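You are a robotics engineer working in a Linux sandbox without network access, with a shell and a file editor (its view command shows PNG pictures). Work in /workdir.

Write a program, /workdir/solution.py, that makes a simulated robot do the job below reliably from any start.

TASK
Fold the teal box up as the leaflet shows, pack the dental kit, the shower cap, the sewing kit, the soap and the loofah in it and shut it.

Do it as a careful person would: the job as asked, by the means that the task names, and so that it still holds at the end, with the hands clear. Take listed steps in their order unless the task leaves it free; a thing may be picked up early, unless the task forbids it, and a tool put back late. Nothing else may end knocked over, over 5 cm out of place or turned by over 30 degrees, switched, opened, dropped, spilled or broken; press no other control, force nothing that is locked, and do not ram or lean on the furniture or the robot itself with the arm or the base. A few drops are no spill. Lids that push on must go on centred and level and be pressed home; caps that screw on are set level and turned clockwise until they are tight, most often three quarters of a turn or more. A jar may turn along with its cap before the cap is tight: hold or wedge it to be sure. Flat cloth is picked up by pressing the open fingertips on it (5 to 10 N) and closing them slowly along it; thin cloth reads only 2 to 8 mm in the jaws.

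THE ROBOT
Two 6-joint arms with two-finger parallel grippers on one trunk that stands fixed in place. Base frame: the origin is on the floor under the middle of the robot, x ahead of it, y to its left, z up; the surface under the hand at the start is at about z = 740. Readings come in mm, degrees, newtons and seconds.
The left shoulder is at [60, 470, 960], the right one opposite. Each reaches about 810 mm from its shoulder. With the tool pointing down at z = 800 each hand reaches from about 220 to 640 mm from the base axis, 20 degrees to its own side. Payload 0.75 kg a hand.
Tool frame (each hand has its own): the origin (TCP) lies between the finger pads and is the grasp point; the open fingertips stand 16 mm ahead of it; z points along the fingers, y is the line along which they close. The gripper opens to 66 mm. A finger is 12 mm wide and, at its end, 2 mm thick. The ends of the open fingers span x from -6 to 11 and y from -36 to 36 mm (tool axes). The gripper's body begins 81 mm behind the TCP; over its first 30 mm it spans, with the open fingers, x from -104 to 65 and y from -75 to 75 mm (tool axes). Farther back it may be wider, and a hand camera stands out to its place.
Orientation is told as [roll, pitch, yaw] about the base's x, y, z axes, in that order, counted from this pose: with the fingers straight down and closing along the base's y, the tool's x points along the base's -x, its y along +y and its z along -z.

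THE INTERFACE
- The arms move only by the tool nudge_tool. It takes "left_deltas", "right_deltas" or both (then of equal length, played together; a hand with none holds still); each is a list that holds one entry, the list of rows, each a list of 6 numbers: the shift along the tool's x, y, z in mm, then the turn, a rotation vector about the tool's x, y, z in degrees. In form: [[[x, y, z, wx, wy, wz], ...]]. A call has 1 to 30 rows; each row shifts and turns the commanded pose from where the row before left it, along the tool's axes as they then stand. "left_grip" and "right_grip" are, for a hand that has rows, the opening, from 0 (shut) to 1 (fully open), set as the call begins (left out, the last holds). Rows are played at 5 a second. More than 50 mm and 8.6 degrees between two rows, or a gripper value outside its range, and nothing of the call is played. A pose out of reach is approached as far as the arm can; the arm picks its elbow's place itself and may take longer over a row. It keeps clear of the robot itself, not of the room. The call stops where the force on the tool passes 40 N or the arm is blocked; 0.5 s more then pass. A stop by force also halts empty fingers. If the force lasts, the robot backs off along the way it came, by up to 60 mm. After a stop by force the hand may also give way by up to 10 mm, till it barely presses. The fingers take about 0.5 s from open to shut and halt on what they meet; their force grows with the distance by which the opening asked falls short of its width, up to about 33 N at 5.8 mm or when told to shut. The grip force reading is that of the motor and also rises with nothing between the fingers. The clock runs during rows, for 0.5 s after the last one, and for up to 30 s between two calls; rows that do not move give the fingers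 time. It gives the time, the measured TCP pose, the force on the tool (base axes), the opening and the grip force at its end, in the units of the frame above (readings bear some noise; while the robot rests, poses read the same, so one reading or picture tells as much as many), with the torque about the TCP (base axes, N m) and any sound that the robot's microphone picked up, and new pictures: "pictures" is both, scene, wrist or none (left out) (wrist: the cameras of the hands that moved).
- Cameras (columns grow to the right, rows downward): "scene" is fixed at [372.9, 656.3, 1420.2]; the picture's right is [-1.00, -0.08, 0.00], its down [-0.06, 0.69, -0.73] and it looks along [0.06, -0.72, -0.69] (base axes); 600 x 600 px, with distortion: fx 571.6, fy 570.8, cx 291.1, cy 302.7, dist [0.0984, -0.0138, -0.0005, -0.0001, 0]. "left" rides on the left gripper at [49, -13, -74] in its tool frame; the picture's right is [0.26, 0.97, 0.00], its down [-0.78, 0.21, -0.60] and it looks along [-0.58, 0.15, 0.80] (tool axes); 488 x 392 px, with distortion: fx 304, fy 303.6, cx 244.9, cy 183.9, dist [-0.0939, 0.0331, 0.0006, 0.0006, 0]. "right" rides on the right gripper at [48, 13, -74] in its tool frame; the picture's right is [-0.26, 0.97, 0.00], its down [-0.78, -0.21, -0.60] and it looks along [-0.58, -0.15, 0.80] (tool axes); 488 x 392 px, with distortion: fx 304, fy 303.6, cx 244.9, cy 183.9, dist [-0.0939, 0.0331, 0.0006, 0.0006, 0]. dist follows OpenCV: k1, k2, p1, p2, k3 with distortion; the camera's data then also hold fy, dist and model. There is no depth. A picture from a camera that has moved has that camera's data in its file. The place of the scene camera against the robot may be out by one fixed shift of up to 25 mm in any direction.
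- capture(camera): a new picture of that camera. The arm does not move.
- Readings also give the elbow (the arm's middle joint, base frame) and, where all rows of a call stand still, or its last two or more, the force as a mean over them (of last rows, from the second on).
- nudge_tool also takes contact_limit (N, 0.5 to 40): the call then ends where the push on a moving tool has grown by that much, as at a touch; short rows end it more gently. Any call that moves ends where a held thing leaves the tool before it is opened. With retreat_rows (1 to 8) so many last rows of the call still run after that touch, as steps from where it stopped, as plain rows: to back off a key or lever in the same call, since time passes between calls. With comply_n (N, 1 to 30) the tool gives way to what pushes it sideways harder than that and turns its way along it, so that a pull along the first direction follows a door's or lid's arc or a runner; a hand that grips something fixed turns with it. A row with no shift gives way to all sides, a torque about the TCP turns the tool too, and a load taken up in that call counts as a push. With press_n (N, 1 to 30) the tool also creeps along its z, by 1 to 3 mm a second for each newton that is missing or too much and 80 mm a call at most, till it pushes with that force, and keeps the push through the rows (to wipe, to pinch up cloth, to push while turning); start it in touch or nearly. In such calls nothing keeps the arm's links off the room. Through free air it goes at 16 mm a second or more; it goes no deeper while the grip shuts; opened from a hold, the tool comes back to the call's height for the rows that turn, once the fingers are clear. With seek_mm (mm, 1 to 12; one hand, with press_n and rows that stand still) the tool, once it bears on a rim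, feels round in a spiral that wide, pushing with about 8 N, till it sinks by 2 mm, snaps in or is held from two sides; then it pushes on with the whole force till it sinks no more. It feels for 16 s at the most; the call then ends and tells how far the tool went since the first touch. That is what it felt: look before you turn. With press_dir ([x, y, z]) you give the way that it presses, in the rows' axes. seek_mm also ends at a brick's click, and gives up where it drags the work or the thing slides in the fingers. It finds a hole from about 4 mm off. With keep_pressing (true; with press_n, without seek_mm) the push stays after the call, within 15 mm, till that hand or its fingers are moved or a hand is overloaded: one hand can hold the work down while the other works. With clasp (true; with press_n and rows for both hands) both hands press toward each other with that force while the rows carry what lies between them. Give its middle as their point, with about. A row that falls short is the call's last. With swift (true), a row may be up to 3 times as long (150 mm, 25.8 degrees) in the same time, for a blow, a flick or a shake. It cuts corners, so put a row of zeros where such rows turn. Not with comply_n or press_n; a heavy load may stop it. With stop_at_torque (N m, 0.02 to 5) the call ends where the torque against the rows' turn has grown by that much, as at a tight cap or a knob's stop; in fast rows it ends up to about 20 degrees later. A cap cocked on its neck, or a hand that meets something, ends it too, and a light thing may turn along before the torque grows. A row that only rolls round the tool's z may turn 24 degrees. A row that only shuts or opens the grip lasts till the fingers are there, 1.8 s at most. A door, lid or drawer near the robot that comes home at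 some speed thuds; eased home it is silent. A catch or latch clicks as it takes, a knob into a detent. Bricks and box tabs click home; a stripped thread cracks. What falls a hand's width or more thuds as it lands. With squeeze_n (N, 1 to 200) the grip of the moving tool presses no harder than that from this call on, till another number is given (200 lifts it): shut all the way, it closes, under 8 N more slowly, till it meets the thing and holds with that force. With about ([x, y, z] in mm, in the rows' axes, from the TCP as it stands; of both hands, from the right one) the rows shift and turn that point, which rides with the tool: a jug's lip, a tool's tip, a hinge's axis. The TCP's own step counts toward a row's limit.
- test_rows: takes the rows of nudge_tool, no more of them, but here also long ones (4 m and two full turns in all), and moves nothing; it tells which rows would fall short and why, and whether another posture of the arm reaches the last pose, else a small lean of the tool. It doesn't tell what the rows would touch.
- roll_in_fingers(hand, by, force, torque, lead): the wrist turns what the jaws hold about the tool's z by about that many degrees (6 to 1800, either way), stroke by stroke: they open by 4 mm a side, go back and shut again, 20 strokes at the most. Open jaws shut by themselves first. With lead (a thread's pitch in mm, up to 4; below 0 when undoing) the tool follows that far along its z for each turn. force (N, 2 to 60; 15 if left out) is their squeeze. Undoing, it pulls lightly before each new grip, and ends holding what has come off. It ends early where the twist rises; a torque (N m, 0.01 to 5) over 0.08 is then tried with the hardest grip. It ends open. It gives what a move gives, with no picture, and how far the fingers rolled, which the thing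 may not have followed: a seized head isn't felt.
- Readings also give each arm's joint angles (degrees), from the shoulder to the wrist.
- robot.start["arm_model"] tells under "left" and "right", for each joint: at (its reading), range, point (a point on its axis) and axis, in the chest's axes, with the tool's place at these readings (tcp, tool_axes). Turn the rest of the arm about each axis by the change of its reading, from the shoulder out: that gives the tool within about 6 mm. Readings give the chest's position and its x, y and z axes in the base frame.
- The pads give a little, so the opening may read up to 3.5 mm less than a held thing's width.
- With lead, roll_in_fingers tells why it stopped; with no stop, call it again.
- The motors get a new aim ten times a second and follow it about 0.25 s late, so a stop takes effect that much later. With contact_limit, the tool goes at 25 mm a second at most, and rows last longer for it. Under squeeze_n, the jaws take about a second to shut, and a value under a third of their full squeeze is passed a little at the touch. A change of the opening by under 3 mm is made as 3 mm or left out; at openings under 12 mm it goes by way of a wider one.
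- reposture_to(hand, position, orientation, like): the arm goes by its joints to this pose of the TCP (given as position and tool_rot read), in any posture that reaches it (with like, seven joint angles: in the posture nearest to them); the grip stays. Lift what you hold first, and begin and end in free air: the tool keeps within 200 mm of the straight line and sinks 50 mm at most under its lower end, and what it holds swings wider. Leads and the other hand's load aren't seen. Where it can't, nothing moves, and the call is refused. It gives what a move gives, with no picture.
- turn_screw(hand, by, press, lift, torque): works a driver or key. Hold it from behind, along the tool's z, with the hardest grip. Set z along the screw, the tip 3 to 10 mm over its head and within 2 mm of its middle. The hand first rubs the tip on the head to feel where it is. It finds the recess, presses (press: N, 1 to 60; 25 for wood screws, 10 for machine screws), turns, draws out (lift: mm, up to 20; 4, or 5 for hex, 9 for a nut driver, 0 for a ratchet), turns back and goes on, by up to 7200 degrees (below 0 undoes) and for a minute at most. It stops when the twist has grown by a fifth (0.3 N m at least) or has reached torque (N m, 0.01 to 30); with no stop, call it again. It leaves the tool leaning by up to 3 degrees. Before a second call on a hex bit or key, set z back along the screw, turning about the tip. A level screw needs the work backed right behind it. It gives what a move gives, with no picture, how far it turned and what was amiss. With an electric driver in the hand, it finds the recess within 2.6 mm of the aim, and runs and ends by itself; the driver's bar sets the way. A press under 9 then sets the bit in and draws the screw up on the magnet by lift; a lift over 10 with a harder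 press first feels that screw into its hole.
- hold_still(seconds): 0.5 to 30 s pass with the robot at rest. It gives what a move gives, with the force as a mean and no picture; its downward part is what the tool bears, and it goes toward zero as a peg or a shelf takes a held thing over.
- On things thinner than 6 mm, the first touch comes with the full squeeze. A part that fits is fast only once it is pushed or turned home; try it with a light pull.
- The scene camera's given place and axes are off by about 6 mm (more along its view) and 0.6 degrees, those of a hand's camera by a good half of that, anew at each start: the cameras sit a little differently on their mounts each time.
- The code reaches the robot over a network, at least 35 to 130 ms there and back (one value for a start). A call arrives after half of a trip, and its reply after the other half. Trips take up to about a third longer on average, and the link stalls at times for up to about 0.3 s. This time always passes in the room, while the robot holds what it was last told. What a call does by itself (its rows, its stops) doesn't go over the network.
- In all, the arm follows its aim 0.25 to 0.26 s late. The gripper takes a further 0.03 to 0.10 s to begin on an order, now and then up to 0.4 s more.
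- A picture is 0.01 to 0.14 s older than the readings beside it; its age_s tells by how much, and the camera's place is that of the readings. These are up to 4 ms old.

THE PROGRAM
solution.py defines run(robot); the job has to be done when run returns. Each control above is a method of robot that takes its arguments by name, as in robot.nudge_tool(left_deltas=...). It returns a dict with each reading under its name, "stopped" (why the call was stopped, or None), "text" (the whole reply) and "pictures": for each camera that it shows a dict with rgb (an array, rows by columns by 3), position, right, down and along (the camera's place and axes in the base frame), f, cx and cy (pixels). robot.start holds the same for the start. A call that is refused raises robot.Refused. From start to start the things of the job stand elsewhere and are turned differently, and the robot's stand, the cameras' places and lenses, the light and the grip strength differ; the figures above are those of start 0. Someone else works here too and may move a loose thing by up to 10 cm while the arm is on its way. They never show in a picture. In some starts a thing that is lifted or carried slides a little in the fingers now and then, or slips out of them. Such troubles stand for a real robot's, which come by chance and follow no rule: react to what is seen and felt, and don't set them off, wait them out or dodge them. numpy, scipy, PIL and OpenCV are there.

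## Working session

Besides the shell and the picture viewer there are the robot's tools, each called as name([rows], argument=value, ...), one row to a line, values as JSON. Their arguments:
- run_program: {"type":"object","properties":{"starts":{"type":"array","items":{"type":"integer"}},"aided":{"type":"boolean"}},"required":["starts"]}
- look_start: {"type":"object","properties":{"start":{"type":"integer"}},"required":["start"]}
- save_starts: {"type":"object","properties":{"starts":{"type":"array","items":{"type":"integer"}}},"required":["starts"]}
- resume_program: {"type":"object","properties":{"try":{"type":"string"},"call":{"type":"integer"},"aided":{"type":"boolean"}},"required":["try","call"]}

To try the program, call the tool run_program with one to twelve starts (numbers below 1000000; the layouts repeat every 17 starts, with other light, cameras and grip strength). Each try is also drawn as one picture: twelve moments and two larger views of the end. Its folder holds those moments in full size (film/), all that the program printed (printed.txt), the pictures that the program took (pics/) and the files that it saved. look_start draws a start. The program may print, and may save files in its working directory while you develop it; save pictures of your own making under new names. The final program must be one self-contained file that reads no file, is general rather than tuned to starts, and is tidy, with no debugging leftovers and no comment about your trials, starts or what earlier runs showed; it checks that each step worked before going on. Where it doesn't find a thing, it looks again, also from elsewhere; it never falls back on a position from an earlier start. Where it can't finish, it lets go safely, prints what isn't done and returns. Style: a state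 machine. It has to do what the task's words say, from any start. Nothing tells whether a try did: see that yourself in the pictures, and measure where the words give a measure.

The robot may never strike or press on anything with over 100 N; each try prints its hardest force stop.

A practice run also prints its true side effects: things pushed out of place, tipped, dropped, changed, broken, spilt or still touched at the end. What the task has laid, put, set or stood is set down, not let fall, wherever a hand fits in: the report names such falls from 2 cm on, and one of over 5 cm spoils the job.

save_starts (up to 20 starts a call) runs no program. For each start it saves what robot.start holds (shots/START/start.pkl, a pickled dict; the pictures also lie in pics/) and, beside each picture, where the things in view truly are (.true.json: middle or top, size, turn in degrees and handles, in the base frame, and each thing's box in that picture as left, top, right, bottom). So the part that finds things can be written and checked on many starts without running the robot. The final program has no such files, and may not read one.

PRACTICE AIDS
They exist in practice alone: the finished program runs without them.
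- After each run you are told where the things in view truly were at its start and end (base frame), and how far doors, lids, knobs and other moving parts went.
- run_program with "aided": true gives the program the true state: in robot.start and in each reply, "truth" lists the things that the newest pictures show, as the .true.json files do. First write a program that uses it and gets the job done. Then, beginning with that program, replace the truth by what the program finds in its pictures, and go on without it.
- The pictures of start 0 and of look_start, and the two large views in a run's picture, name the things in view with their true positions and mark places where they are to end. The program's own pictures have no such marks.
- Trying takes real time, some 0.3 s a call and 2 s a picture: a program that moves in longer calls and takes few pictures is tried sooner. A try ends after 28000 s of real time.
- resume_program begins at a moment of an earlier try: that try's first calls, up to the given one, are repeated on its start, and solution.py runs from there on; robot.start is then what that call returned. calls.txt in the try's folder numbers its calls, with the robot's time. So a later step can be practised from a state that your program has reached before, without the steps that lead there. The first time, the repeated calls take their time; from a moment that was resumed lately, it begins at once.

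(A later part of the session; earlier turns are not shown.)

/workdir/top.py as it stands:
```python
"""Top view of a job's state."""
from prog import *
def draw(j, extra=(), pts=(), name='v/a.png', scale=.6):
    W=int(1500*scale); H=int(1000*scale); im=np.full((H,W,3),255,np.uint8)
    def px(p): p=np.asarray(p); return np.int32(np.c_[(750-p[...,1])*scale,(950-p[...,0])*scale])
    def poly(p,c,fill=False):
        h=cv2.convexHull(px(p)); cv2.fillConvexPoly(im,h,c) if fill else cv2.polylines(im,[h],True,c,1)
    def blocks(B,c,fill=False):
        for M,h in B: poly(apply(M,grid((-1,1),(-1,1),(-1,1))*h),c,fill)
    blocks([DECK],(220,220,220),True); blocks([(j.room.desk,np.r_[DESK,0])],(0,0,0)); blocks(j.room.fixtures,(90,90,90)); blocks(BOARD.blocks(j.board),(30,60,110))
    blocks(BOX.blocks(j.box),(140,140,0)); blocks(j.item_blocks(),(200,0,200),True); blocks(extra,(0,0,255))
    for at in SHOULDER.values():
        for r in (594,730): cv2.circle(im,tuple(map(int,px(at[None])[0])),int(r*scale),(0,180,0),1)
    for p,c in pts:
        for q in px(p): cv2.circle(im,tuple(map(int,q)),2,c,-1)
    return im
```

View /workdir/runs/105_start255013/film.png

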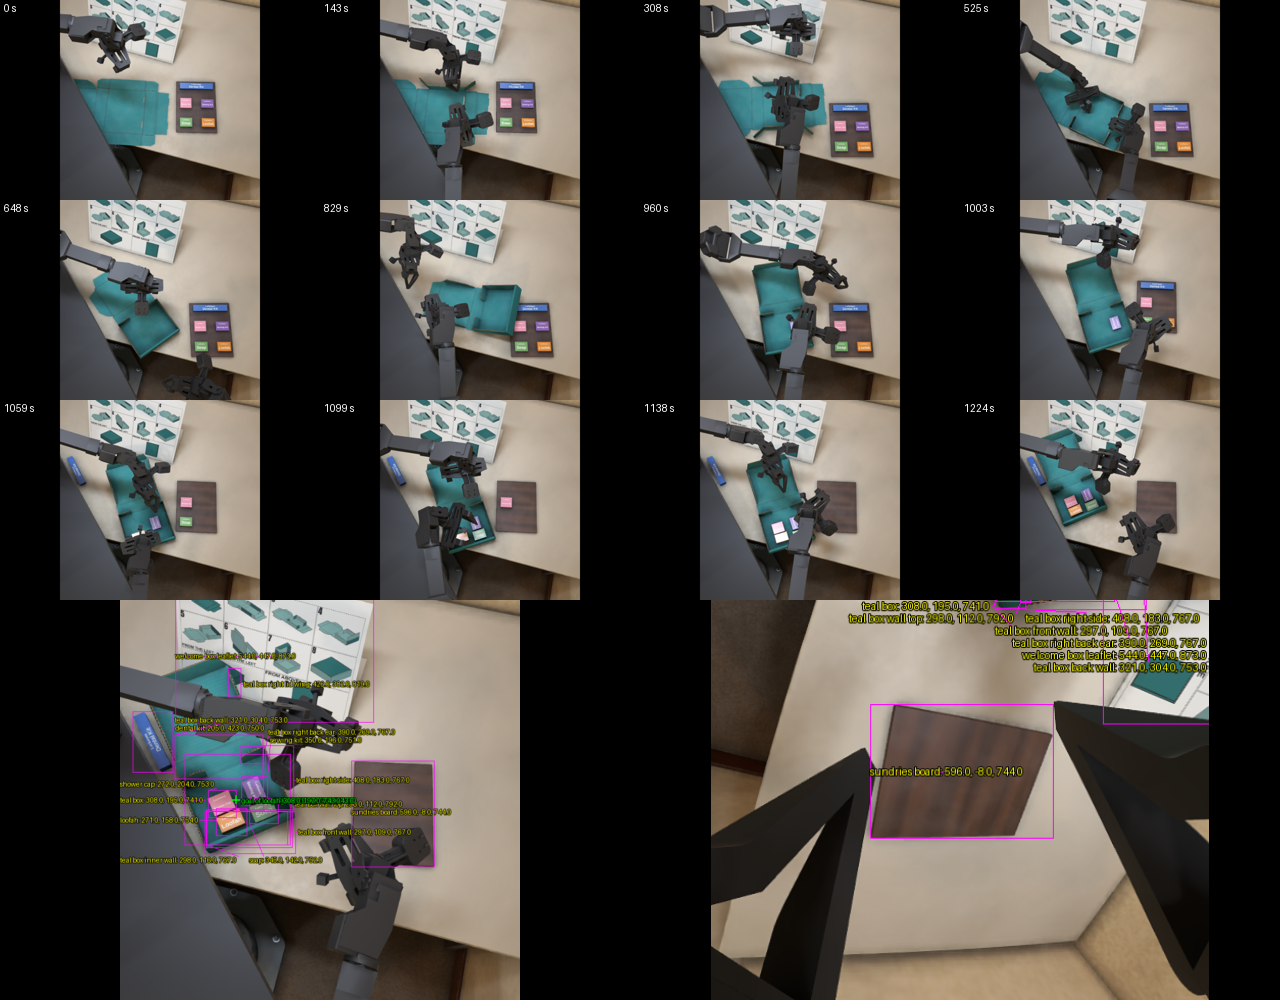

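```bash
cd /workdir && head -3 runs/105_start255013/calls.txt | cut -c1-300; awk '{print}' runs/105_start255013/calls.txt | sed -n '500,600p' | cut -c1-220
```

```text
1 5.8 s nudge_tool
2 6.5 s reposture_to
3 7.3 s reposture_to
500 899.8 s nudge_tool
501 900.6 s reposture_to
502 900.6 s capture
503 900.7 s capture
504 902.5 s nudge_tool
505 903.8 s nudge_tool
506 910.4 s nudge_tool
507 911.4 s nudge_tool
508 912.5 s nudge_tool
509 913.7 s nudge_tool
510 916.8 s nudge_tool
511 917.6 s reposture_to
512 917.6 s capture
513 917.7 s capture
514 917.7 s capture
515 925.2 s nudge_tool
516 925.2 s capture
517 925.3 s capture
518 925.4 s capture
519 931.3 s nudge_tool
520 931.3 s capture
521 932.8 s nudge_tool
522 934.1 s nudge_tool
523 936.5 s nudge_tool
524 937.8 s nudge_tool
525 941.4 s nudge_tool
526 942.2 s reposture_to
527 942.2 s capture
528 942.3 s capture
529 944.0 s nudge_tool
530 945.6 s nudge_tool
531 947.0 s nudge_tool
532 948.7 s nudge_tool
533 951.8 s nudge_tool
534 951.8 s capture
535 951.9 s capture
536 951.9 s capture
537 957.1 s nudge_tool
538 958.7 s nudge_tool
539 959.4 s reposture_to
540 959.5 s capture
541 959.5 s capture
542 959.6 s capture
543 965.7 s nudge_tool
544 966.9 s nudge_tool
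545 968.5 s nudge_tool
546 969.6 s nudge_tool
547 970.8 s nudge_tool
548 972.3 s nudge_tool
549 973.5 s nudge_tool
550 976.0 s nudge_tool
551 977.2 s nudge_tool
552 980.8 s nudge_tool
553 981.9 s nudge_tool
554 983.3 s nudge_tool
555 984.2 s nudge_tool
556 985.6 s nudge_tool
557 986.6 s nudge_tool
558 987.9 s nudge_tool
559 989.6 s nudge_tool
560 989.6 s capture
561 989.7 s capture
562 989.7 s capture
563 993.3 s nudge_tool
564 994.1 s reposture_to
565 994.1 s capture
566 994.2 s capture
567 994.2 s capture
568 997.1 s nudge_tool
569 997.9 s reposture_to
570 997.9 s capture
571 998.0 s capture
572 998.0 s capture
573 1002.0 s nudge_tool
574 1002.7 s reposture_to
575 1002.8 s capture
576 1002.8 s capture
577 1002.9 s capture
578 1008.1 s nudge_tool
579 1008.1 s capture
580 1009.5 s nudge_tool
581 1010.9 s nudge_tool
582 1013.7 s nudge_tool
583 1015.0 s nudge_tool
584 1020.6 s nudge_tool
585 1022.2 s nudge_tool
586 1023.8 s nudge_tool
587 1025.3 s nudge_tool
588 1027.1 s nudge_tool
589 1030.5 s nudge_tool
590 1030.6 s capture
591 1030.6 s capture
592 1030.7 s capture
593 1033.0 s nudge_tool
594 1033.1 s capture
595 1033.1 s capture
596 1033.2 s capture
597 1036.0 s nudge_tool
598 1036.0 s capture
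599 1042.8 s nudge_tool
600 1042.8 s capture
```

```bash
cd /workdir && cat src/p7_pack.py
```

```text
# ------------------------------------------------------------------ packing

LONG_SLOTS = np.array([(0., 65)])
SHORT_SLOTS = grid((-42, 42), (19, -36))
PICK_PLAY, PUT_PLAY, STRETCHED = 18, 7, 9
FLOOR = (np.array([0, 9., 0]), np.array([91., 79, 0]))

Item = namedtuple('Item', 'shape state')
Transfer = namedtuple('Transfer', 'hand grip width goal direct')


def item_grips(shape):
    """Poses that take an item by two of its sides, in its own frame, with the width between the jaws and a cost.

    Grips that lean or lie off the middle reach farther, and cost more than STRETCHED.
    """
    options = [(axis, roll, off, lean, flip) for axis in (0, 1) if shape.size[axis] < OPEN - 8
               for roll, off, lean, flip in itertools.product(range(-48, 49, 12), (0, .15, .3, .42)[:3 + is_long(shape)], (0, -13, 13), (0, 180))
               if (abs(roll) > 30 or not off and not lean) and (shape.size[axis] < 35 or not lean)]
    axis, roll, off, lean, flip = np.array(options).T
    width, length = shape.size[axis.astype(int)], shape.size[1 - axis.astype(int)]
    height = np.maximum(shape.size[2] / 2, 3 + 8 * cosd(roll) + 6 * abs(sind(roll))) + 18 * abs(sind(lean))
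    poses = (rot('z', 90 * axis) @ shift(0, -off * length * np.sign(roll), height) @ rot('y', lean) @ rot('x', roll)
             @ ACROSS @ shift(z=8 - TIP) @ rot('z', flip))
    stretch = 20 * off + abs(lean) / 3
    return poses, width, abs(roll) / 8 + np.maximum(width - 48, 0) / 4 + stretch + STRETCHED * (stretch > 0)


def is_long(shape):
    return shape.size[0] > 100


def outline_points(shape):
    return shape.rim[shape.rim[:, 2] == 0][::2] + [0, 0, shape.size[2] / 2]


def in_box(item, box, slack):
    """Whether an item lies within the box, clear of where wings and flap go."""
    points = apply(inv(stand(box)) @ stand(item.state), outline_points(item.shape))
    return (abs(points - FLOOR[0])[:, :2] < FLOOR[1][:2] + slack).all()


def straddles(room, hand, poses, opening, blocks):
    """The room (mm) for a hand that comes straight down to these poses among the blocks."""
    margin = room.free(hand, poses, opening, False)
    for z in (0, 20, 45):
        ok = margin >= ENOUGH
        raised = shift(z=z) @ poses[ok]
        margin[ok] = np.minimum(margin[ok], np.minimum(reach(hand, raised, room.offsets[hand]), 11 + 2 * gap(placed(hand_balls(opening), raised), blocks)))
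    return margin


def leeway(item, box, packed, places):
    """The room around and above an item at these places in the box."""
    points = apply(places, outline_points(item.shape))
    walls = (FLOOR[1][:2] - abs(apply(inv(stand(box)), points) - FLOOR[0])[..., :2]).min((1, 2))
    return np.min([walls] + [gap((points + [0, 0, z], 0), packed) for z in (0, 20)], 0)


def berths(item, box, packed, front_first):
    """Free places for an item on the floor of the box, each with a cost."""
    slots = LONG_SLOTS if is_long(item.shape) else SHORT_SLOTS
    offsets = grid(range(-12, 13, 6), range(-12, 13, 3), range(0, 360, 90))
    if len(slots) == 1:
        offsets = grid((-8, 0, 8), (-14, -10, -6, -3, 0), (0, 180))
    x, y, yaw = np.concatenate([offsets + [*slot, 0] for slot in slots]).T
    places = stand(box) @ shift(x, y, 3) @ rot('z', yaw)
    clear = leeway(item, box, packed, places)
    turned = yaw % 180 > 0
    near_flap = np.maximum(np.where(turned, *item.shape.size[:2]) / 2 - y - 58, 0)
    cost = .8 * np.tile(norm(offsets[:, :2]), len(slots)) + 8 * turned + near_flap - np.minimum(clear, 8) + y / (4 if front_first else -40)
    return places[clear >= 4], cost[clear >= 4]


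def piles(item, box, packed, reserved):
    """Places for an item on top of those that lie on the floor of the box, each with a cost."""
    tops = np.array([pose @ shift(z=half[2]) for pose, half in packed if pose[2, 3] - half[2] < TABLE + 4]).reshape(-1, 1, 4, 4)
    places = (tops @ rot('z', np.arange(0, 360, 30))).reshape(-1, 4, 4)
    clear = leeway(item, box, packed + reserved, places)
    return places[clear >= 4], -np.minimum(clear, 20)[clear >= 4] / 3


def ratings(room, shape, blocks, places, play, wanted=True):
    """How well each hand, with each (wanted) grip, gets at an item at each of the places."""
    grips, widths, costs = item_grips(shape)
    margins = np.zeros((len(HANDS), len(grips), len(places)))
    for h, k in np.argwhere(np.broadcast_to(wanted, margins.shape[:2])):
        margins[h, k] = straddles(room, HANDS[h], places @ grips[k], min(OPEN, widths[k] + play), blocks)
    return np.where(margins >= ENOUGH, np.minimum(margins, 20) - costs[:, None] / 2, -np.inf)


def picks(room, shape, blocks, pose):
    """The ratings for taking an item from this pose; a hand stretches only if it has to."""
    rating = ratings(room, shape, blocks, pose[None], PICK_PLAY)
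    plain = item_grips(shape)[2][:, None] < STRETCHED
    return np.where(plain | ~(np.isfinite(rating) & plain).any(1, keepdims=True), rating, -np.inf)


def slot_share(room, item, blocks, stopovers, box, places):
    """For each place of the box, the share of its slots to which an item can be taken; half counts if it needs a new grip."""
    shape, pose, card = item.shape, stand(item.state), BOX.blocks(box, ['base'])
    grips, widths, costs = item_grips(shape)
    slots = LONG_SLOTS if is_long(shape) else SHORT_SLOTS
    spots = shift(*slots.T, 3)[:, None] @ rot('z', np.arange(0, 360, 180 if is_long(shape) else 90))
    direct = np.isfinite(picks(room, shape, blocks, pose)[..., 0])
    there = np.isfinite(ratings(room, shape, blocks, stopovers, PICK_PLAY, direct | (costs < STRETCHED)))
    regripped = (there & there[direct].any(0)).any(-1)
    open_way = np.zeros(direct.shape + (len(places),), bool)
    for h, k in np.argwhere(direct):
        centres, radii = arm_balls(HANDS[h], pose @ grips[k], hand_balls(OPEN))
        open_way[h, k] = np.minimum(*(gap((apply(inv(places), centres + [0, 0, z]), radii), card) for z in (0, 50))) > 12
    share = np.zeros((len(places), len(slots)))
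    for h, k in np.argwhere(direct | regripped):
        poses = spots @ grips[k]
        worth = (1 - costs[k] / 60) * np.where(open_way[h, k], 1, .5 * regripped[h, k] * open_way.any((0, 1)))
        for slot, turn in np.argwhere(gap(placed(hand_balls(widths[k] + PUT_PLAY), poses), card) > 2):
            todo = np.flatnonzero(share[:, slot] < worth)
            todo = todo[straddles(room, HANDS[h], places[todo] @ poses[slot, turn], OPEN, []) > ENOUGH + 4]
            share[todo, slot] = worth[todo]
    return share.mean(1)


def transfer(room, item, blocks, goals, costs, stopovers):
    """The best way to take an item to one of the goals or, failing that, to a stopover from which it can be done."""
    grips, widths, grip_costs = item_grips(item.shape)
    pick = picks(room, item.shape, blocks, stand(item.state))
    score = pick + ratings(room, item.shape, blocks, goals, PUT_PLAY, np.isfinite(pick[..., 0])) - costs
    direct = np.isfinite(score).any()
    if np.isfinite(pick).any() and not direct:
        put = ratings(room, item.shape, blocks, goals, PUT_PLAY, grip_costs < STRETCHED) - costs
        goals, there = stopovers, ratings(room, item.shape, blocks, stopovers, PICK_PLAY, np.isfinite(pick[..., 0]) | np.isfinite(put).any(-1))
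        onward = (there + put.max(-1, keepdims=True, initial=-np.inf)).max((0, 1))
        score = pick + there + onward - norm(goals[:, :2, 3] - item.state[:2]) / 60
    if np.isfinite(score).any():
        h, k, n = np.unravel_index(score.argmax(), score.shape)
        return Transfer(HANDS[h], grips[k], widths[k], goals[n], direct)
```

```bash
cd /workdir && ls runs/105_start255013/pics/*.png | sed 's/.*\///' | awk -F_ '$1>=575 && $1<=602' | tr '\n' ' '; cat mont.py | head -30
```

```text
587_right.png 588_left.png 589_scene.png 592_right.png 593_left.png 594_scene.png 597_right.png 598_left.png 599_scene.png 602_right.png import sys
from PIL import Image, ImageDraw
def mont(files, out, cols=3, scale=1.0):
    ims=[Image.open(f).convert('RGB') for f in files]
    w=int(max(i.width for i in ims)*scale); h=int(max(i.height for i in ims)*scale)
    rows=(len(ims)+cols-1)//cols
    W=Image.new('RGB',(w*cols,h*rows))
    for k,(f,i) in enumerate(zip(files,ims)):
        i=i.resize((int(i.width*scale),int(i.height*scale)),Image.LANCZOS)
        ImageDraw.Draw(i).text((4,4),f.split('/')[-1],fill=(255,255,0))
        W.paste(i,((k%cols)*w,(k//cols)*h))
    W.save(out)
if __name__=='__main__':
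    mont(sys.argv[3:], 'v/a.png', int(sys.argv[1]), float(sys.argv[2]))
```

```bash
cd /workdir && cat src/p4_motion.py
```

```text
# ------------------------------------------------------------------ moving

MID = (0, 0, TIP)
NO_LOAD = (0, 0, 0, *MID)
LEEWAYS = (22, 13, 6)


class Arm:
    """Turns wanted true tool poses and pushes into commands for soft joints with friction."""
    FRICTION = np.array([.17, .71, .48, .2, .23, .19])
    SAG = np.array([0, -.16, -.07, -.3, -.5, 0])
    STIFFNESS = np.radians([90, 255, 250, 45, 70, 20]) * 1000

    def __init__(self, name, reading):
        self.name = name
        self.offsets = np.zeros(6)
        self.opening = OPEN
        self.read(reading)
        self.restart()
        self.command = self.setpoint(self.aim, self.load)

    def read(self, reading):
        turn = Rotation.from_euler('xyz', reading[self.name + '_tool_rot'], degrees=True).as_matrix()
        self.reported = rigid(reading[self.name + '_position'], turn) @ DOWN
        self.q = ik(self.name, self.reported)
        self.width = reading[self.name + '_gripper_width']
        self.force = np.linalg.norm(reading[self.name + '_wrist_force'])

    def restart(self):
        """After a stop the robot goes on from where it is, and makes up for most of its sag."""
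        self.command, self.sure = fk(self.name, self.q + .62 * self.give(self.q, np.array(NO_LOAD))), False
        self.aim = self.pose()
        self.bias = np.zeros(3)
        self.way = np.zeros(6)
        self.load = np.array(NO_LOAD, float)
        self.last = self.q.copy()

    def fall_short(self, before, asked, mm):
        """A call ends with the first row that a hand cannot reach, so many mm short of it."""
        back = untwist(inv(asked) @ before)
        self.command, self.sure = asked @ twist(back * mm / max(norm(back[:3]), mm, 1)), False
        self.aim = self.pose()

    def pose(self):
        return fk(self.name, self.q + self.offsets)

    def error(self):
        return self.pose()[:3, 3] - self.aim[:3, 3]

    def trim(self):
        """Makes up for the error that the tool has in free air."""
        self.bias = self.bias - np.clip(self.error(), -6, 6)

    def give(self, q, load):
        """How far the joints yield to the arm's weight and to a load (force, point in the tool frame) that it pushes with."""
        waist, elbow, fore, wrist, tool = links(self.name, q)
        points = np.array([F[:3, 3] for F in (waist, waist, elbow, fore, fore, fore)])
        axes = np.array([F[:3, k] for F, k in ((waist, 2), (waist, 1), (waist, 1), (fore, 2), (fore, 1), (tool, 2))])
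        masses = ((points[0] + points[2]) / 2, .8, 2), ((points[2] + points[3]) / 2, .7, 3), (points[3] + tool[:3, :3] @ [-6, 0, 80], .8, 6)
        weight = sum(kg * np.cross(at - points, [0, 0, -9.81e-3]) * (np.arange(6) < n)[:, None] for at, kg, n in masses)
        return np.cross(axes, apply(tool, load[3:]) - points) @ load[:3] / self.STIFFNESS + self.SAG * (weight * axes).sum(1)

    def setpoint(self, M, load):
        """The command that brings the tool to M while it pushes with a load."""
        q = ik(self.name, shift(*self.bias) @ M)
        give = self.give(q, load)
        q -= self.offsets
        moved = abs(q - self.last) > .06
        self.way = np.where(moved, np.sign(q - self.last), self.way)
        self.last = np.where(moved, q, self.last)
        return fk(self.name, q + give + self.FRICTION * self.way)

    def commands(self, path, load):
        """Commands along a path, over which the load changes evenly to the given one."""
        begin = self.load
        self.load = begin if load is None else np.array(load, float)
        out = [self.command]
        for i, M in enumerate(path):
            out += line(out[-1], self.setpoint(M, begin + (self.load - begin) * (i + 1) / len(path)), 49, 8.5)
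        self.aim = path[-1]
        return out[1:]


def route(hand, A, B, room, wanted):
    """Rows from A to B that keep room(poses) at the wanted mm, or at what the ends have; None if there are none."""
    rng, n = np.random.default_rng(0), np.arange(600)[:, None]
    wild, inclined = rng.uniform(.3, 1.3, n.shape) * (n >= 5), n >= 200
    lifts = rng.normal(size=(2, len(n), 3)) * [70, 70, 0] * inclined + np.resize([0, 40, 90, 150, 220], n.shape) * [0, 0, 1]
    up, down = (ik(hand, shift(*lift.T[..., None] * np.linspace(0, 1, 7)) @ M) for lift, M in zip(lifts, (A, B)))
    t = np.linspace(0, 1, 25)[:, None]
    swerves = rng.normal(size=(len(n), 1, 6)) * [16, 12, 12, 20, 15, 30] * wild[:, None] * np.sin(np.pi * t)
    tries = np.concatenate([up[:, :-1], (1 - t) * up[:, -1:] + t * down[:, -1:] + swerves, down[:, -2::-1]], 1)
    poses = fk(hand, tries)
    turn = np.degrees(np.arccos(np.clip((np.einsum('...ij,...ij', poses[:, 1:, :3, :3], poses[:, :-1, :3, :3]) - 1) / 2, -1, 1)))
    rows = np.cumsum(np.c_[np.zeros(len(tries)), np.maximum(norm(np.diff(poses[..., :3, 3], axis=1)) / 42, turn / 7.6) + 1e-6], 1)
    first, last = room(np.array([A, B]))
    need = np.minimum(wanted, np.minimum(first + 3 * rows, last + 3 * (rows[:, -1:] - rows)) - 2)
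    for batch in np.split(np.lexsort([rows[:, -1], inclined[:, 0]]), [2, 12, *range(50, len(n), 50)]):
        for k in batch[(room(poses[batch]) >= need[batch]).all(1)][:1]:
            at = np.linspace(0, rows[k, -1], int(rows[k, -1]) + 2)[1:]
            return list(fk(hand, np.column_stack([np.interp(at, rows[k], q) for q in tries[k].T])))


class Hands:
    """Both arms, with the cameras."""

    def __init__(self, robot):
        self.robot = robot
        self.arm = {h: Arm(h, robot.start) for h in HANDS}
        self.cargo = {h: np.zeros((0, 4)) for h in HANDS}
        self.clicks = 0
        self.take(robot.start)
        self.mount = {v.camera: v.mount for v in self.views if v.camera in HANDS}

    def take(self, reply):
        self.clicks += reply['text'].count('click')
        if 'left_position' in reply:
            self.readings = reply
            for arm in self.arm.values():
                arm.read(reply)
        self.views = [View(c, p, self.arm.get(c)) for c, p in (reply.get('pictures') or {}).items()]
        return reply

    def capture(self, *cameras):
        views = []
        for camera in cameras:
            self.take(self.robot.capture(camera=camera))
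            views += self.views
        return views

    def laden(self, hand):
        return len(self.cargo[hand]) > 0 and self.arm[hand].width > 10

    def settle(self, hand):
        """Rows are relative, and stops change the robot's command; in free air a move by the joints sets it anew."""
        arm = self.arm[hand]
        if arm.sure and norm(arm.error()) < 5:
            return
        turn = Rotation.from_matrix((arm.command @ DOWN)[:3, :3]).as_euler('xyz', degrees=True)
        with contextlib.suppress(self.robot.Refused):
            self.take(self.robot.reposture_to(hand=hand, position=arm.command[:3, 3].tolist(), orientation=turn.tolist(),
                                              like=self.readings[hand + '_joint angles']))
            arm.sure = True

    def move(self, paths, loads={}, grips={}, **options):
        """Plays a path for each given hand; raises Blocked where the robot stops."""
        commands = {h: self.arm[h].commands(path, loads.get(h)) for h, path in paths.items()}
        n = max(map(len, commands.values()))
        for i in range(0, n, 30):
            args = {k: v for k, v in options.items() if v is not None}
            played = {h: [self.arm[h].command] + (c + c[-1:] * (n - len(c)))[i:i + 30] for h, c in commands.items()}
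            for h, c in played.items():
                arm = self.arm[h]
                args[h + '_deltas'] = [[untwist(inv(A) @ B).tolist() for A, B in zip(c, c[1:])]]
                arm.command = c[-1]
                if grips.get(h) is not None:
                    args[h + '_grip'] = grips[h] / OPEN
                    arm.opening = grips[h]
            reply = self.take(self.robot.nudge_tool(**args))
            if reply['stopped']:
                for arm in self.arm.values():
                    arm.restart()
                raise Blocked(reply['stopped'])
            short = re.search(r'(\w+) hand out of reach.*?row (\d+)(?:.*?short by ([\d.]+))?', reply['text'])
            if short:
                for h, c in played.items():
                    self.arm[h].fall_short(*c[:int(short[2]) + 1][-2:], float(short[3] or 0) * (h == short[1]))
                raise Blocked('out of reach')
        return reply

    def go(self, hand, *goals, mm=25., deg=6., least=1, load=None, grip=None, **options):
        """Takes one hand through some poses in straight lines."""
        path = [self.arm[hand].aim]
        for goal in goals:
            path += line(path[-1], goal, mm, deg, least)
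        return self.move({hand: path[1:]}, {hand: load}, {hand: grip}, **options)

    def lead(self, goals, loads, mm=10., least=1):
        """Takes hands in step through as many poses each."""
        poses = {h: np.array([self.arm[h].aim, *goals[h]]) for h in goals}
        counts = np.maximum(np.max([norm(np.diff(P[:, :3, 3], axis=0)) for P in poses.values()], 0) // mm + 1, least).astype(int)
        self.move({h: [M for A, B, n in zip(P, P[1:], counts) for M in line(A, B, mm, 90, n)] for h, P in poses.items()}, loads)

    def stay(self, hand, rows, **options):
        return self.go(hand, self.arm[hand].aim, least=rows, **options)

    def room(self, hand, poses, blocks, other=None, opening=OPEN):
        """How far (mm) a hand at these poses keeps from its limits, the blocks and the other arm."""
        balls = arm_balls(hand, poses, np.r_[hand_balls(opening), self.cargo[hand]])
        room = np.minimum(reach(hand, poses, self.arm[hand].offsets) + 8, gap(balls, blocks + [TABLE_TOP]))
        if other is not None:
            room = np.minimum(room, apart(arm_balls(hand, poses), arm_balls(OTHER[hand], other)) - 6)
        return room

    def rest(self, hand, blocks):
        """A pose on the hand's own side, out of the other's way."""
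        x, y, z, spin = grid((270, 330, 400), (260, 340, 420, 500), (930, 1000), range(0, 360, 30)).T
        poses = shift(x, y * np.sign(SHOULDER[hand][1]), z) @ rot('z', spin) @ DOWN
        return poses[np.argmax(np.minimum(self.room(hand, poses, blocks), 40) + y / 30 - self.effort(hand, poses) / 4)]

    def travel(self, goals, blocks, grips={}):
        """Takes one hand or both through free air to their goals, by way of their rests if need be."""
        if self.cross(goals, blocks, grips):
            return
        for h in goals:
            self.cross({h: self.rest(h, blocks)}, blocks, {})
        if not any(self.cross(goals, blocks, grips, wanted) for wanted in LEEWAYS):
            raise Failed('no free way for the ' + ' and '.join(goals) + ' hand')

    def cross(self, goals, blocks, grips, wanted=LEEWAYS[0]):
        """Moves the hands together if they can, else in turn; tells whether there was a way."""
        now = {h: self.arm[h].aim for h in HANDS}
        opening = {h: max(self.arm[h].opening, grips.get(h, 0)) for h in HANDS}

        def way(h, other):
            if other is None or apart(arm_balls(h, goals[h]), arm_balls(OTHER[h], other)) > 8:
                return route(h, now[h], goals[h], lambda poses: self.room(h, poses, blocks, other, opening[h]), wanted)

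        def plans():
            if len(goals) == 2:
                paths = {h: way(h, None) for h in HANDS}
                if all(paths.values()):
                    n = max(map(len, paths.values()))
                    balls = [arm_balls(h, np.array(p + p[-1:] * (n - len(p)))) for h, p in paths.items()]
                    room = apart(*balls)
                    if room.min() >= min(35, room[0] - 1, room[-1] - 1):
                        yield [paths]
                for h, g in OTHER.items():
                    yield [{h: way(h, now[g])}, {g: way(g, goals[h])}]
            else:
                yield [{h: way(h, now[OTHER[h]]) for h in goals}]

        for plan in plans():
            if all(all(paths.values()) for paths in plan):
                for h in goals:
                    self.arm[h].bias = np.zeros(3)
                for paths in plan:
                    self.move({h: p + p[-1:] for h, p in paths.items()}, dict.fromkeys(paths, NO_LOAD), grips)
                    for h in paths:
                        self.settle(h)
                return True
        return False

    def outlooks(self, hand, target, distances):
        """Tool poses from which the hand's camera looks down at a point."""
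        heading, lean, spin, distance = grid(range(0, 360, 45), (8, 25, 42), range(0, 360, 30), distances).T
        M = rot('z', heading) @ rot('y', lean) @ rot('z', spin) @ DOWN
        camera = M @ self.mount[hand]
        M[:, :3, 3] = target - camera[:, :3, 3] - distance[:, None] * camera[:, :3, 2]
        return M[camera[:, 2, 2] < -.55]

    def effort(self, hand, poses):
        """About how many rows it takes to get to these poses."""
        arm = self.arm[hand]
        return (abs(ik(hand, poses) - ik(hand, arm.aim)) / [5, 5, 6, 9, 8, 8]).max(-1)
```

```bash
cd /workdir && ls runs/105_start255013/pics/*.png | sed 's/.*\///' | awk -F_ '$1>=540' | tr '\n' ' '; echo; cat runs/105_start255013/pics/587_right.json | head -40
```

```text
540_left.png 541_scene.png 543_right.png 544_left.png 545_scene.png 547_right.png 554_right.png 555_scene.png 561_right.png 562_left.png 563_scene.png 567_right.png 568_left.png 569_scene.png 587_right.png 588_left.png 589_scene.png 592_right.png 593_left.png 594_scene.png 597_right.png 598_left.png 599_scene.png 602_right.png 603_left.png 604_scene.png 606_left.png 617_right.png 618_left.png 619_scene.png 621_right.png 622_left.png 623_scene.png 625_left.png 627_right.png 628_left.png 629_scene.png 631_right.png 638_right.png 639_scene.png 646_right.png 647_left.png 648_scene.png 650_right.png 651_left.png 652_scene.png 654_right.png 660_right.png 661_scene.png 667_right.png 668_left.png 669_scene.png 671_right.png 672_left.png 673_scene.png 675_right.png 681_right.png 682_scene.png 688_right.png 689_left.png 690_scene.png 693_right.png 694_left.png 695_scene.png 697_left.png 698_scene.png 705_right.png 706_left.png 707_scene.png 710_right.png 711_left.png 712_scene.png 
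{"position": [510.5, -195.8, 992.5], "right": [-0.958, 0.2253, -0.1774], "down": [0.0747, 0.7933, 0.6042], "along": [0.2769, 0.5656, -0.7768], "f": 304.0, "cx": 244.9, "cy": 183.9, "fy": 303.6, "dist": [-0.0939, 0.0331, 0.0006, 0.0006, 0], "model": "radial", "age_s": 0.048}
```

```bash
cd /workdir && P=runs/105_start255013/pics; python3 mont.py 3 0.9 $P/606_left.png $P/617_right.png $P/618_left.png $P/619_scene.png $P/622_left.png $P/625_left.png
```

```text
(no output)
```

View /workdir/v/a.png

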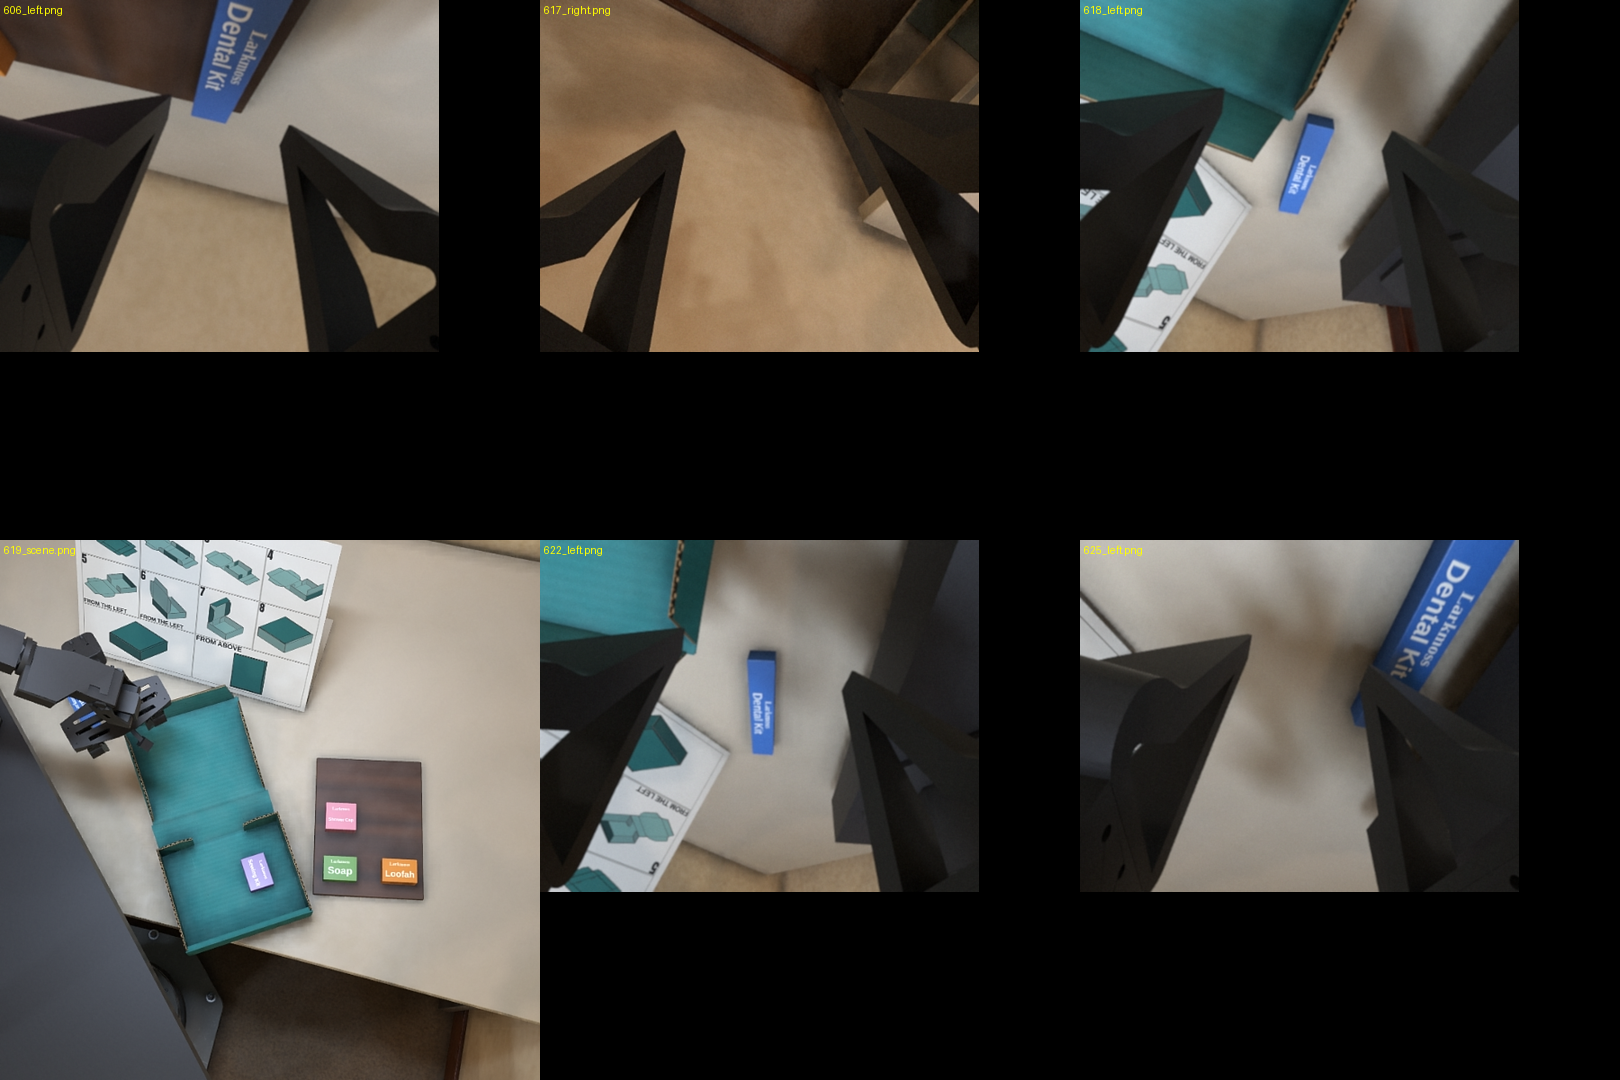

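```bash
cd /workdir && cat jl.py; cat devjob.py | head -80; for d in runs/*; do s=${d##*start}; if [ $((s % 17)) -eq 13 ]; then echo $d $(ls $d | grep -c 'job.*pkl'); fi; done 2>/dev/null
```

```text
"""load a saved job for offline planning"""
from ov import *
import top
def job(d, c, before=True):
    j = Job.__new__(Job); j.__dict__.update(job_near(d, c, before)); j.items = {k: Item(ITEMS[k], s) for k, s in j.items.items()}; j.piling = False; j.choose(); return j
"""Development wrapper round the job: logs truth against estimates, saves and resumes."""
import sys, time, pickle, json, os, traceback
import prog, rec
from prog import *
Room.missteps = 0
CFG = json.load(open('/workdir/cfg.json'))
NAMES = {'front': 'front wall', 'top': 'wall top', 'inner': 'inner wall', 'back': 'back wall', 'right': 'right side', 'left': 'left side'}
def short(n): return ''.join(w[0] for w in n.split('_')) if '_' in n else n[:2] if n != 'left' and n != 'right' else n[0].upper()
def tname(n, truth):
    k = NAMES.get(n, n.replace('_', ' '))
    return k if k in truth else next((t for t in truth if t.endswith(k.split()[-1]) and t.startswith(k.split()[0]) or t == 'lid ' + k), k)
class Stop(Exception): pass
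class Dev(Job):
    def __init__(s, r):
        s.r = r; s.troubles = 0
        if r.start.get('time', 1) > 0:
            d = min((pickle.load(open('/workdir/runs/%s.pkl' % f, 'rb')) for f in CFG['resume']), key=lambda d: sum(norm(np.subtract(t['centre'], d['truth'].get(n, t)['centre'])) for n, t in r.now.items() if 'centre' in t)); r.calls = d.pop('calls'); r.truth = d.pop('truth'); s.__dict__.update(d)
            s.hands.robot = r; s.state = getattr(s, CFG.get('state', 'choose')); s.tries = Counter()
            s.items = {n: Item(ITEMS[n], st) for n, st in s.items.items()}
            exec(CFG.get('patch', ''))
        else: super().__init__(r)
        move = s.hands.move
        def logged(paths, loads={}, grips={}, **o):
            if CFG.get('split') and s.r.calls in CFG['split'] and not o.get('inner'):
                begin = {h: s.hands.arm[h].load.copy() for h in paths}; n = len(next(iter(paths.values())))
                for i in range(n):
                    r = move({h: p[i:i + 1] for h, p in paths.items()}, {h: begin[h] + (np.array(loads[h]) - begin[h]) * (i + 1) / n for h in paths}, grips, pictures='wrist' if i < 3 else None, **o); s.show(paths)
                return r
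            try: return move(paths, loads, grips, **o)
            except Blocked as b: print('      STOP', b); raise
            finally: s.show(paths)
        s.hands.move = logged
    def angles(s, now=True):
        T = s.r.now if now else s.r.truth
        return ' '.join('%s=%.0f' % (short(n), T[tname(n, T)]['now']) for n in BOX.names[1:] if abs(T.get(tname(n, T), {}).get('now', 0)) > 1.5)
    def show(s, paths):
        F = stand(s.box) if s.box is not None else np.eye(4); out = []
        if getattr(s, 'frame', None) is not None: F = F @ s.frame
        for h in paths:
            a = s.hands.arm[h]; R = s.hands.readings
            out.append('%s%s e%s F%s g%.0f' % (h[0].upper(), np.round(apply(inv(F) @ a.pose(), MID)).astype(int), np.round(a.error() @ F[:3, :3]).astype(int), np.round(np.array(R[h + '_wrist_force']) @ F[:3, :3]).astype(int), a.width))
        b = s.r.now.get('teal box'); heard = [l for l in s.hands.readings['text'].split('\n') if 'heard' in l]
        print('     ', s.r.calls, ' '.join(' '.join(out).split()).replace('[ ', '['), b and '%d,%d,%d/%d/%d' % (*b['centre'], b['yaw'], b['tilt']), s.angles(), *heard)
    def watch_box(s, views, rivals=()):
        s.r.seen.append((s.r.calls, len(views), s.box.copy(), list(rivals), 'look')); old = s.box; ok = super().watch_box(views, rivals); d = norm((s.box - old)[[0, 1, 3]] * [1, 1, 3]); b = s.r.truth.get('teal box'); T = s.r.truth
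        if b: print('   see', s.r.calls, 'box', s.box[[0, 1, 3, 4]], 'err', s.box[:2] - b['centre'][:2], '%.1f' % wrap(s.box[3] - b['yaw']), 'tilt', b['tilt'], 'moved %.0f' % d,
                    ' '.join('%s=%.0f/%.0f' % (short(n), s.box[BOX.index(n)], t) for n in BOX.names[1:] for t in [T.get(tname(n, T), {}).get('now', 0)] if max(abs(t), abs(s.box[BOX.index(n)])) > 2.5))
        if not ok: print('BOX NOT SEEN')
        return ok
    def check_box(s, views):
        s.r.seen.append((s.r.calls, len(views), s.box.copy(), [], 'check')); ok = super().check_box(views)
        if not ok: print('the box seems moved')
        return ok
    def watch_item(s, name, views, radius):
        ok = super().watch_item(name, views, radius); t = s.r.truth.get(name); st = s.items[name].state
        print('   see', s.r.calls, name, ok, st[:4], t and ('err', st[:2] - t['centre'][:2], round((st[3] - t['yaw'] + 90) % 180 - 90, 1), t['centre'][2], t['tilt']))
        return ok
    def look_at_board(s, expected):
        super().look_at_board(expected); t = s.r.truth.get('sundries board')
        print('   see', s.r.calls, 'board', s.board[:4], t and ('err', s.board[:2] - t['centre'][:2], round((s.board[3] - t['yaw'] + 90) % 180 - 90, 1)))
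    def perform(s, hand, stroke, place, press):
        s.frame = stroke.frame
        try: return super().perform(hand, stroke, place, press)
        finally: s.frame = None
    def save(s):
        d = {k: v for k, v in s.__dict__.items() if k not in ('r', 'state', 'step', 'plan', 'troubles')}
        h = s.hands; keep = h.robot, h.__dict__.pop('move'), h.views, h.readings; h.robot, h.views, h.readings = None, [], dict(h.readings, pictures={})
        d.update(calls=s.r.calls, truth=s.r.truth, items={n: i.state for n, i in s.items.items()})
        pickle.dump(d, open('job%d.pkl' % s.r.calls, 'wb')); h.robot, h.move, h.views, h.readings = keep
    def run(s):
        t0 = time.time()
        while s.state:
            n = s.state.__name__
            if n in ('choose', 'pack'): s.save()
            if n not in ('choose', 'prepare'):
                p = s.plan if n == 'fold' else None
                print('==', s.r.calls, 't%.0f' % s.hands.readings['time'], 'real%.0f' % (time.time() - t0), n, *((s.step.name, p.hand, 'margin %.0f' % p.margin) if p else ()))
            if set(CFG.get('until', ['never'])) <= s.done or time.time() - t0 > CFG.get('real', 1e9): break
            try: s.state = s.state()
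            except Failed as trouble:
runs/078_start13 0
runs/079_start13 32
runs/091_start81 29
runs/093_start115 1
runs/094_start132 28
runs/104_start149 0
runs/105_start255013 0
```

```bash
cd /workdir && sed -n '/^class Room/,$p' src/p6_plan.py; grep -n "DECK" src/*.py
```

```text
class Room:
    """The table with what stands on it; tells where the box may lie and how the hands can work on it."""

    def __init__(self, desk, leaflet, offsets):
        self.desk, self.board, self.offsets, self.missteps = stand(desk), [], offsets, 0
        behind = walls(self.desk, {0: DESK[0] - 10, 90: DESK[1] - 10, -90: DESK[1] - 10})
        self.fixtures = leaflet_blocks(stand(leaflet), 10) + [wall for wall in behind if gap((np.array([*SHOULDER.values()]), 600), [wall]) < 0]

    def inside(self, points):
        """How far points lie within the table's edges."""
        return (DESK - abs(apply(inv(self.desk), points)[..., :2])).min(-1)

    def fits(self, state, places):
        """The room (mm) around the box in this state when its footprint is at these places."""
        if len(places) > 2000:
            return np.concatenate([self.fits(state, part) for part in np.array_split(places, len(places) // 1000)])
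        frames = BOX.frames(unplaced(state))
        rim, corners = BOX.rim_points(frames)[::7], BOX.corners(frames)
        raised = np.r_[rim[rim[:, 2] > 12], corners[corners[:, 2] > 12]]
        room = gap((apply(places, rim), 0), self.fixtures + self.board + [COLUMN])
        if len(raised):
            room = np.minimum(room, gap((apply(places, raised), 0), [DECK]))
        middle = (0, 200 if state[4] > 20 else 0, 0)
        return np.minimum(room, self.inside(apply(places, [middle])[..., 0, :]) - 50)

    def free(self, hand, poses, opening=OPEN, board=True, sunk=0):
        """The room left to a hand at work, which keeps off the board too unless it works there."""
        room = reach(hand, poses, self.offsets[hand], sunk)
        near = room > 0
        balls = arm_balls(hand, poses[near], hand_balls(opening))
        room[near] = np.minimum(room[near], gap(balls, self.fixtures + self.board * board) + 4)
        return room

    def plan(self, step, place, least=ENOUGH, thorough=True):
        """The best way to do a step with the box at this place, if there is one."""
        keys, plans = place @ step.keys, []
        tips = apply(keys, [OUTER, INNER])
        footed = np.where(tips[..., 2] < TABLE + 6, self.inside(tips) - 15, 99).min((1, 2))
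        for hand, other in OTHER.items():
            margin = np.minimum(np.minimum(self.free(hand, keys).min(1) * unbroken(hand, keys), footed)[:, None], step.pair)
            if step.press:
                margin[:, (margin.max(0) < least) | (self.inside(apply(place, step.spots)) < 25)] = -99
                used = margin.max(0) >= least
                margin[:, used] = np.minimum(margin[:, used], self.free(other, place @ step.holds[used], 0, sunk=12))
            score = np.where(margin < least, -np.inf, np.minimum(margin, 28) - step.cost)
            for k in np.argsort(-score, axis=None)[:30 if thorough else 1]:
                i, j = np.unravel_index(k, score.shape)
                if score[i, j] == -np.inf:
                    break
                hold, m = step.holds[j] if step.press else None, min(margin[i, j], 28)
                if step.press and thorough:
                    m = min(m, apart(arm_balls(hand, keys[i]), arm_balls(other, place @ hold)).min())
                if m >= least:
                    plans.append(Plan(m - step.cost[i, j], m, hand, step.strokes[i], hold))
        return max(plans, key=lambda p: p.score, default=None)

    def roomy(self, states, chart):
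        """The numbers of the places on a chart where these states of the box fit, shuffled, each with a value."""
        places = places_of(chart.rows)
        clear = np.where(np.isfinite(chart.far), 30., 0)
        for s in states:
            ok = clear >= ENOUGH
            clear[ok] = np.minimum(clear[ok], self.fits(s, places[ok]))
        fitting = np.random.default_rng(0).permutation(np.flatnonzero(clear >= ENOUGH))
        return fitting, (clear / 3 - chart.far / 35)[fitting]

    def workplaces(self, step, chart):
        """Values and numbers of places on a chart where a step can be done."""
        places, rated = places_of(chart.rows), []
        fitting, values = self.roomy(step.states[::-1], chart)
        near = step.within_reach(places[fitting])
        for k, value in zip(fitting[near][:2000], values[near]):
            plan = len(rated) < 120 and self.plan(step, places[k], AMPLE - 4, False)
            if plan:
                rated.append((value + 2 * plan.score, k))
        return [(value, k) for value, k in sorted(rated, reverse=True)[:60] if self.plan(step, places[k], AMPLE - 4)]

    def ranked(self, rated, steps, chart):
        """The numbers of rated places, the best first: those where as many of these steps as may be can follow."""
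        def worth(value, k):
            plans = (self.suits(step, places_of(chart.rows[k]), AMPLE - 4, False) for step in steps)
            return value + sum(6 + plan.score / 3 for plan in itertools.takewhile(bool, plans))

        return [k for _, k in sorted(rated, key=lambda pair: -worth(*pair))]

    def suits(self, step, place, least=ENOUGH, thorough=True):
        """Like plan, where the box also has room for the step."""
        if min(self.fits(s, place[None])[0] for s in step.states) >= least - 8:
            return self.plan(step, place, least, thorough)

    def best_hand(self, paths, costs, opening, board=True, hands=HANDS):
        """The hand and the number of the path that it can follow best, if there is any."""
        margins = np.array([self.free(hand, paths, opening, board).min(1) * unbroken(hand, paths) for hand in hands])
        score = np.where(margins >= ENOUGH, np.minimum(margins, 28) - costs, -np.inf)
        h, k = np.unravel_index(score.argmax(), score.shape)
        return (hands[h], k) if score[h, k] > -np.inf else None

    def legs(self, states):
        """Hands with their paths that pinch a wall and take the box through these states, and the states along each."""
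        if not wall_grips(states[0]):
            return None
        grips, costs = map(np.array, zip(*wall_grips(states[0])))
        paths = np.array([BOX.frames(s)[0] for s in states]) @ grips[:, None]
        legs, first = [], 0
        while first < len(states) - 1:
            margins = np.array([self.free(hand, paths[:, first:], 36) for hand in HANDS])
            jumps = np.array([abs(np.diff(ik(hand, paths[:, first:]), axis=1)).max(-1) > 60 for hand in HANDS])
            margins = np.minimum.accumulate(np.where(np.insert(jumps, 0, False, -1), 0, margins), -1)
            steady = [s[4] in (states[0][4], states[-1][4]) for s in states[first:]]
            ends = np.flatnonzero((margins >= ENOUGH + 2).any((0, 1)) & steady)
            if not ends.any() or len(legs) == 4:
                return None
            h, k = np.unravel_index(np.argmax(np.minimum(margins[..., ends[-1]], 28) - costs - 99 * (margins[..., ends[-1]] < ENOUGH)), margins.shape[:2])
            legs.append((HANDS[h], paths[k, first:first + ends[-1] + 1], states[first:first + ends[-1] + 1]))
            first += ends[-1]
        return legs

    def slide(self, spots, way, blocks, drawback, hands=HANDS):
        """The path for a hand that sets its shut fingers on one of the spots, clear of the blocks, and follows a way of motions."""
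        poses, spots, tilt = pressing(spots, (15, 30, 42, 52))
        if max(reach(hand, way[[0, -1]] @ poses[:, None], self.offsets[hand]).min(1).max() for hand in hands) < ENOUGH:
            return None
        clear = np.min([gap(placed(hand_balls(0), shift(z=z) @ poses), blocks) for z in (0, 15, 30)], 0)
        cost = varied(tilt / 6 + norm(spots - spots.mean(0)) / 25 - np.minimum(clear, 18) + drawback(poses), self.missteps)
        usable = (clear > 3) & (gap(placed(SHUT_HAND, poses), [TABLE_TOP]) > 2) & (cost < 50)
        paths = way @ poses[usable, None]
        best = usable.any() and self.best_hand(paths[:, ::max(1, len(way) // 4)], cost[usable], 0, False, hands)
        return {best[0]: paths[best[1]]} if best else None

    def shove(self, shape, state, heading, distance, blocks, turn=0, slack=0, height=0):
        """The path for a hand that pushes a cuboid by its side: in line with its middle, or so far aside that it turns as wanted."""
        way, aside = apply(rot('z', heading), [(1, 0, 0), (0, -1, 0)])
        normals = apply(rot('z', state[3]), [(1, 0, 0), (0, 1, 0), (-1, 0, 0), (0, -1, 0)])
        k = np.argmax(normals @ way / np.tile(shape.size[:2], 2))
        slant = normals[k] @ way
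        if slant < cosd(29):
            return None
        gain, slipping = np.degrees(np.expm1(distance / 170) / 100), 8 if slack or slant > cosd(12) else 99
        extra = 5 * (self.missteps % 3)
        for off in [np.clip(turn / gain, -35, 35), 0] + [off for off in (-22, 22, -45, 45) if abs(off * gain - turn) < slack]:
            spot = state[:3] + [0, 0, height] + off * aside - way * (shape.size[k % 2] / 2 + 16 + extra + off * aside @ normals[k]) / slant
            push = self.slide(spot[None], shift(*np.outer(way, np.linspace(0, distance + (11 + extra) / slant, 9))), blocks + shape.blocks(state),
                              lambda poses: slipping * poking(poses, normals[k]))
            if push:
                return push

    def clasp(self, shape, state, goal, blocks):
        """Paths for both hands that take a cuboid between them, by opposite sides, to another state."""
        way = places_of(np.linspace(state, goal, 9)[:, [0, 1, 3]]) @ inv(stand(state))
        for off, side in itertools.product(np.roll((0, -35, 35, -65, 65, -95, 95), -2 * self.missteps), range(4)):
            frame, (depth, width) = stand(state) @ rot('z', 90 * side), np.roll(shape.size[:2], side) / 2
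            paths = {}
            for hand, s in zip(HANDS, (1, -1)):
                if abs(off) < width - 20 and frame[1, 0] > 0 and (paths or s > 0):
                    paths.update(self.slide(apply(frame, [(s * (depth + 18), off, 0)]), way, blocks + shape.blocks(state),
                                            lambda poses: 99 * poking(poses, -s * frame[:3, 0]), [hand]) or {})
            if len(paths) == 2 and apart(*(arm_balls(hand, path) for hand, path in paths.items())).min() > AMPLE + 25:
                return paths
src/p1_geometry.py:134:DECK = (shift(-328, 0, 336), np.array([500., 1000, 500]))
src/p1_geometry.py:136:BODY = [DECK] + [(shift(*at[:2], 900), np.array([110., 110, 250])) for at in SHOULDER.values()]
src/p6_plan.py:280:            room = np.minimum(room, gap((apply(places, raised), 0), [DECK]))
src/p8_job.py:576:        table = table[(gap((apply(table, outline), 0), self.blocks(name) + [DECK]) > 25) & (self.room.inside(apply(table, outline)).min(1) > 5)]
```

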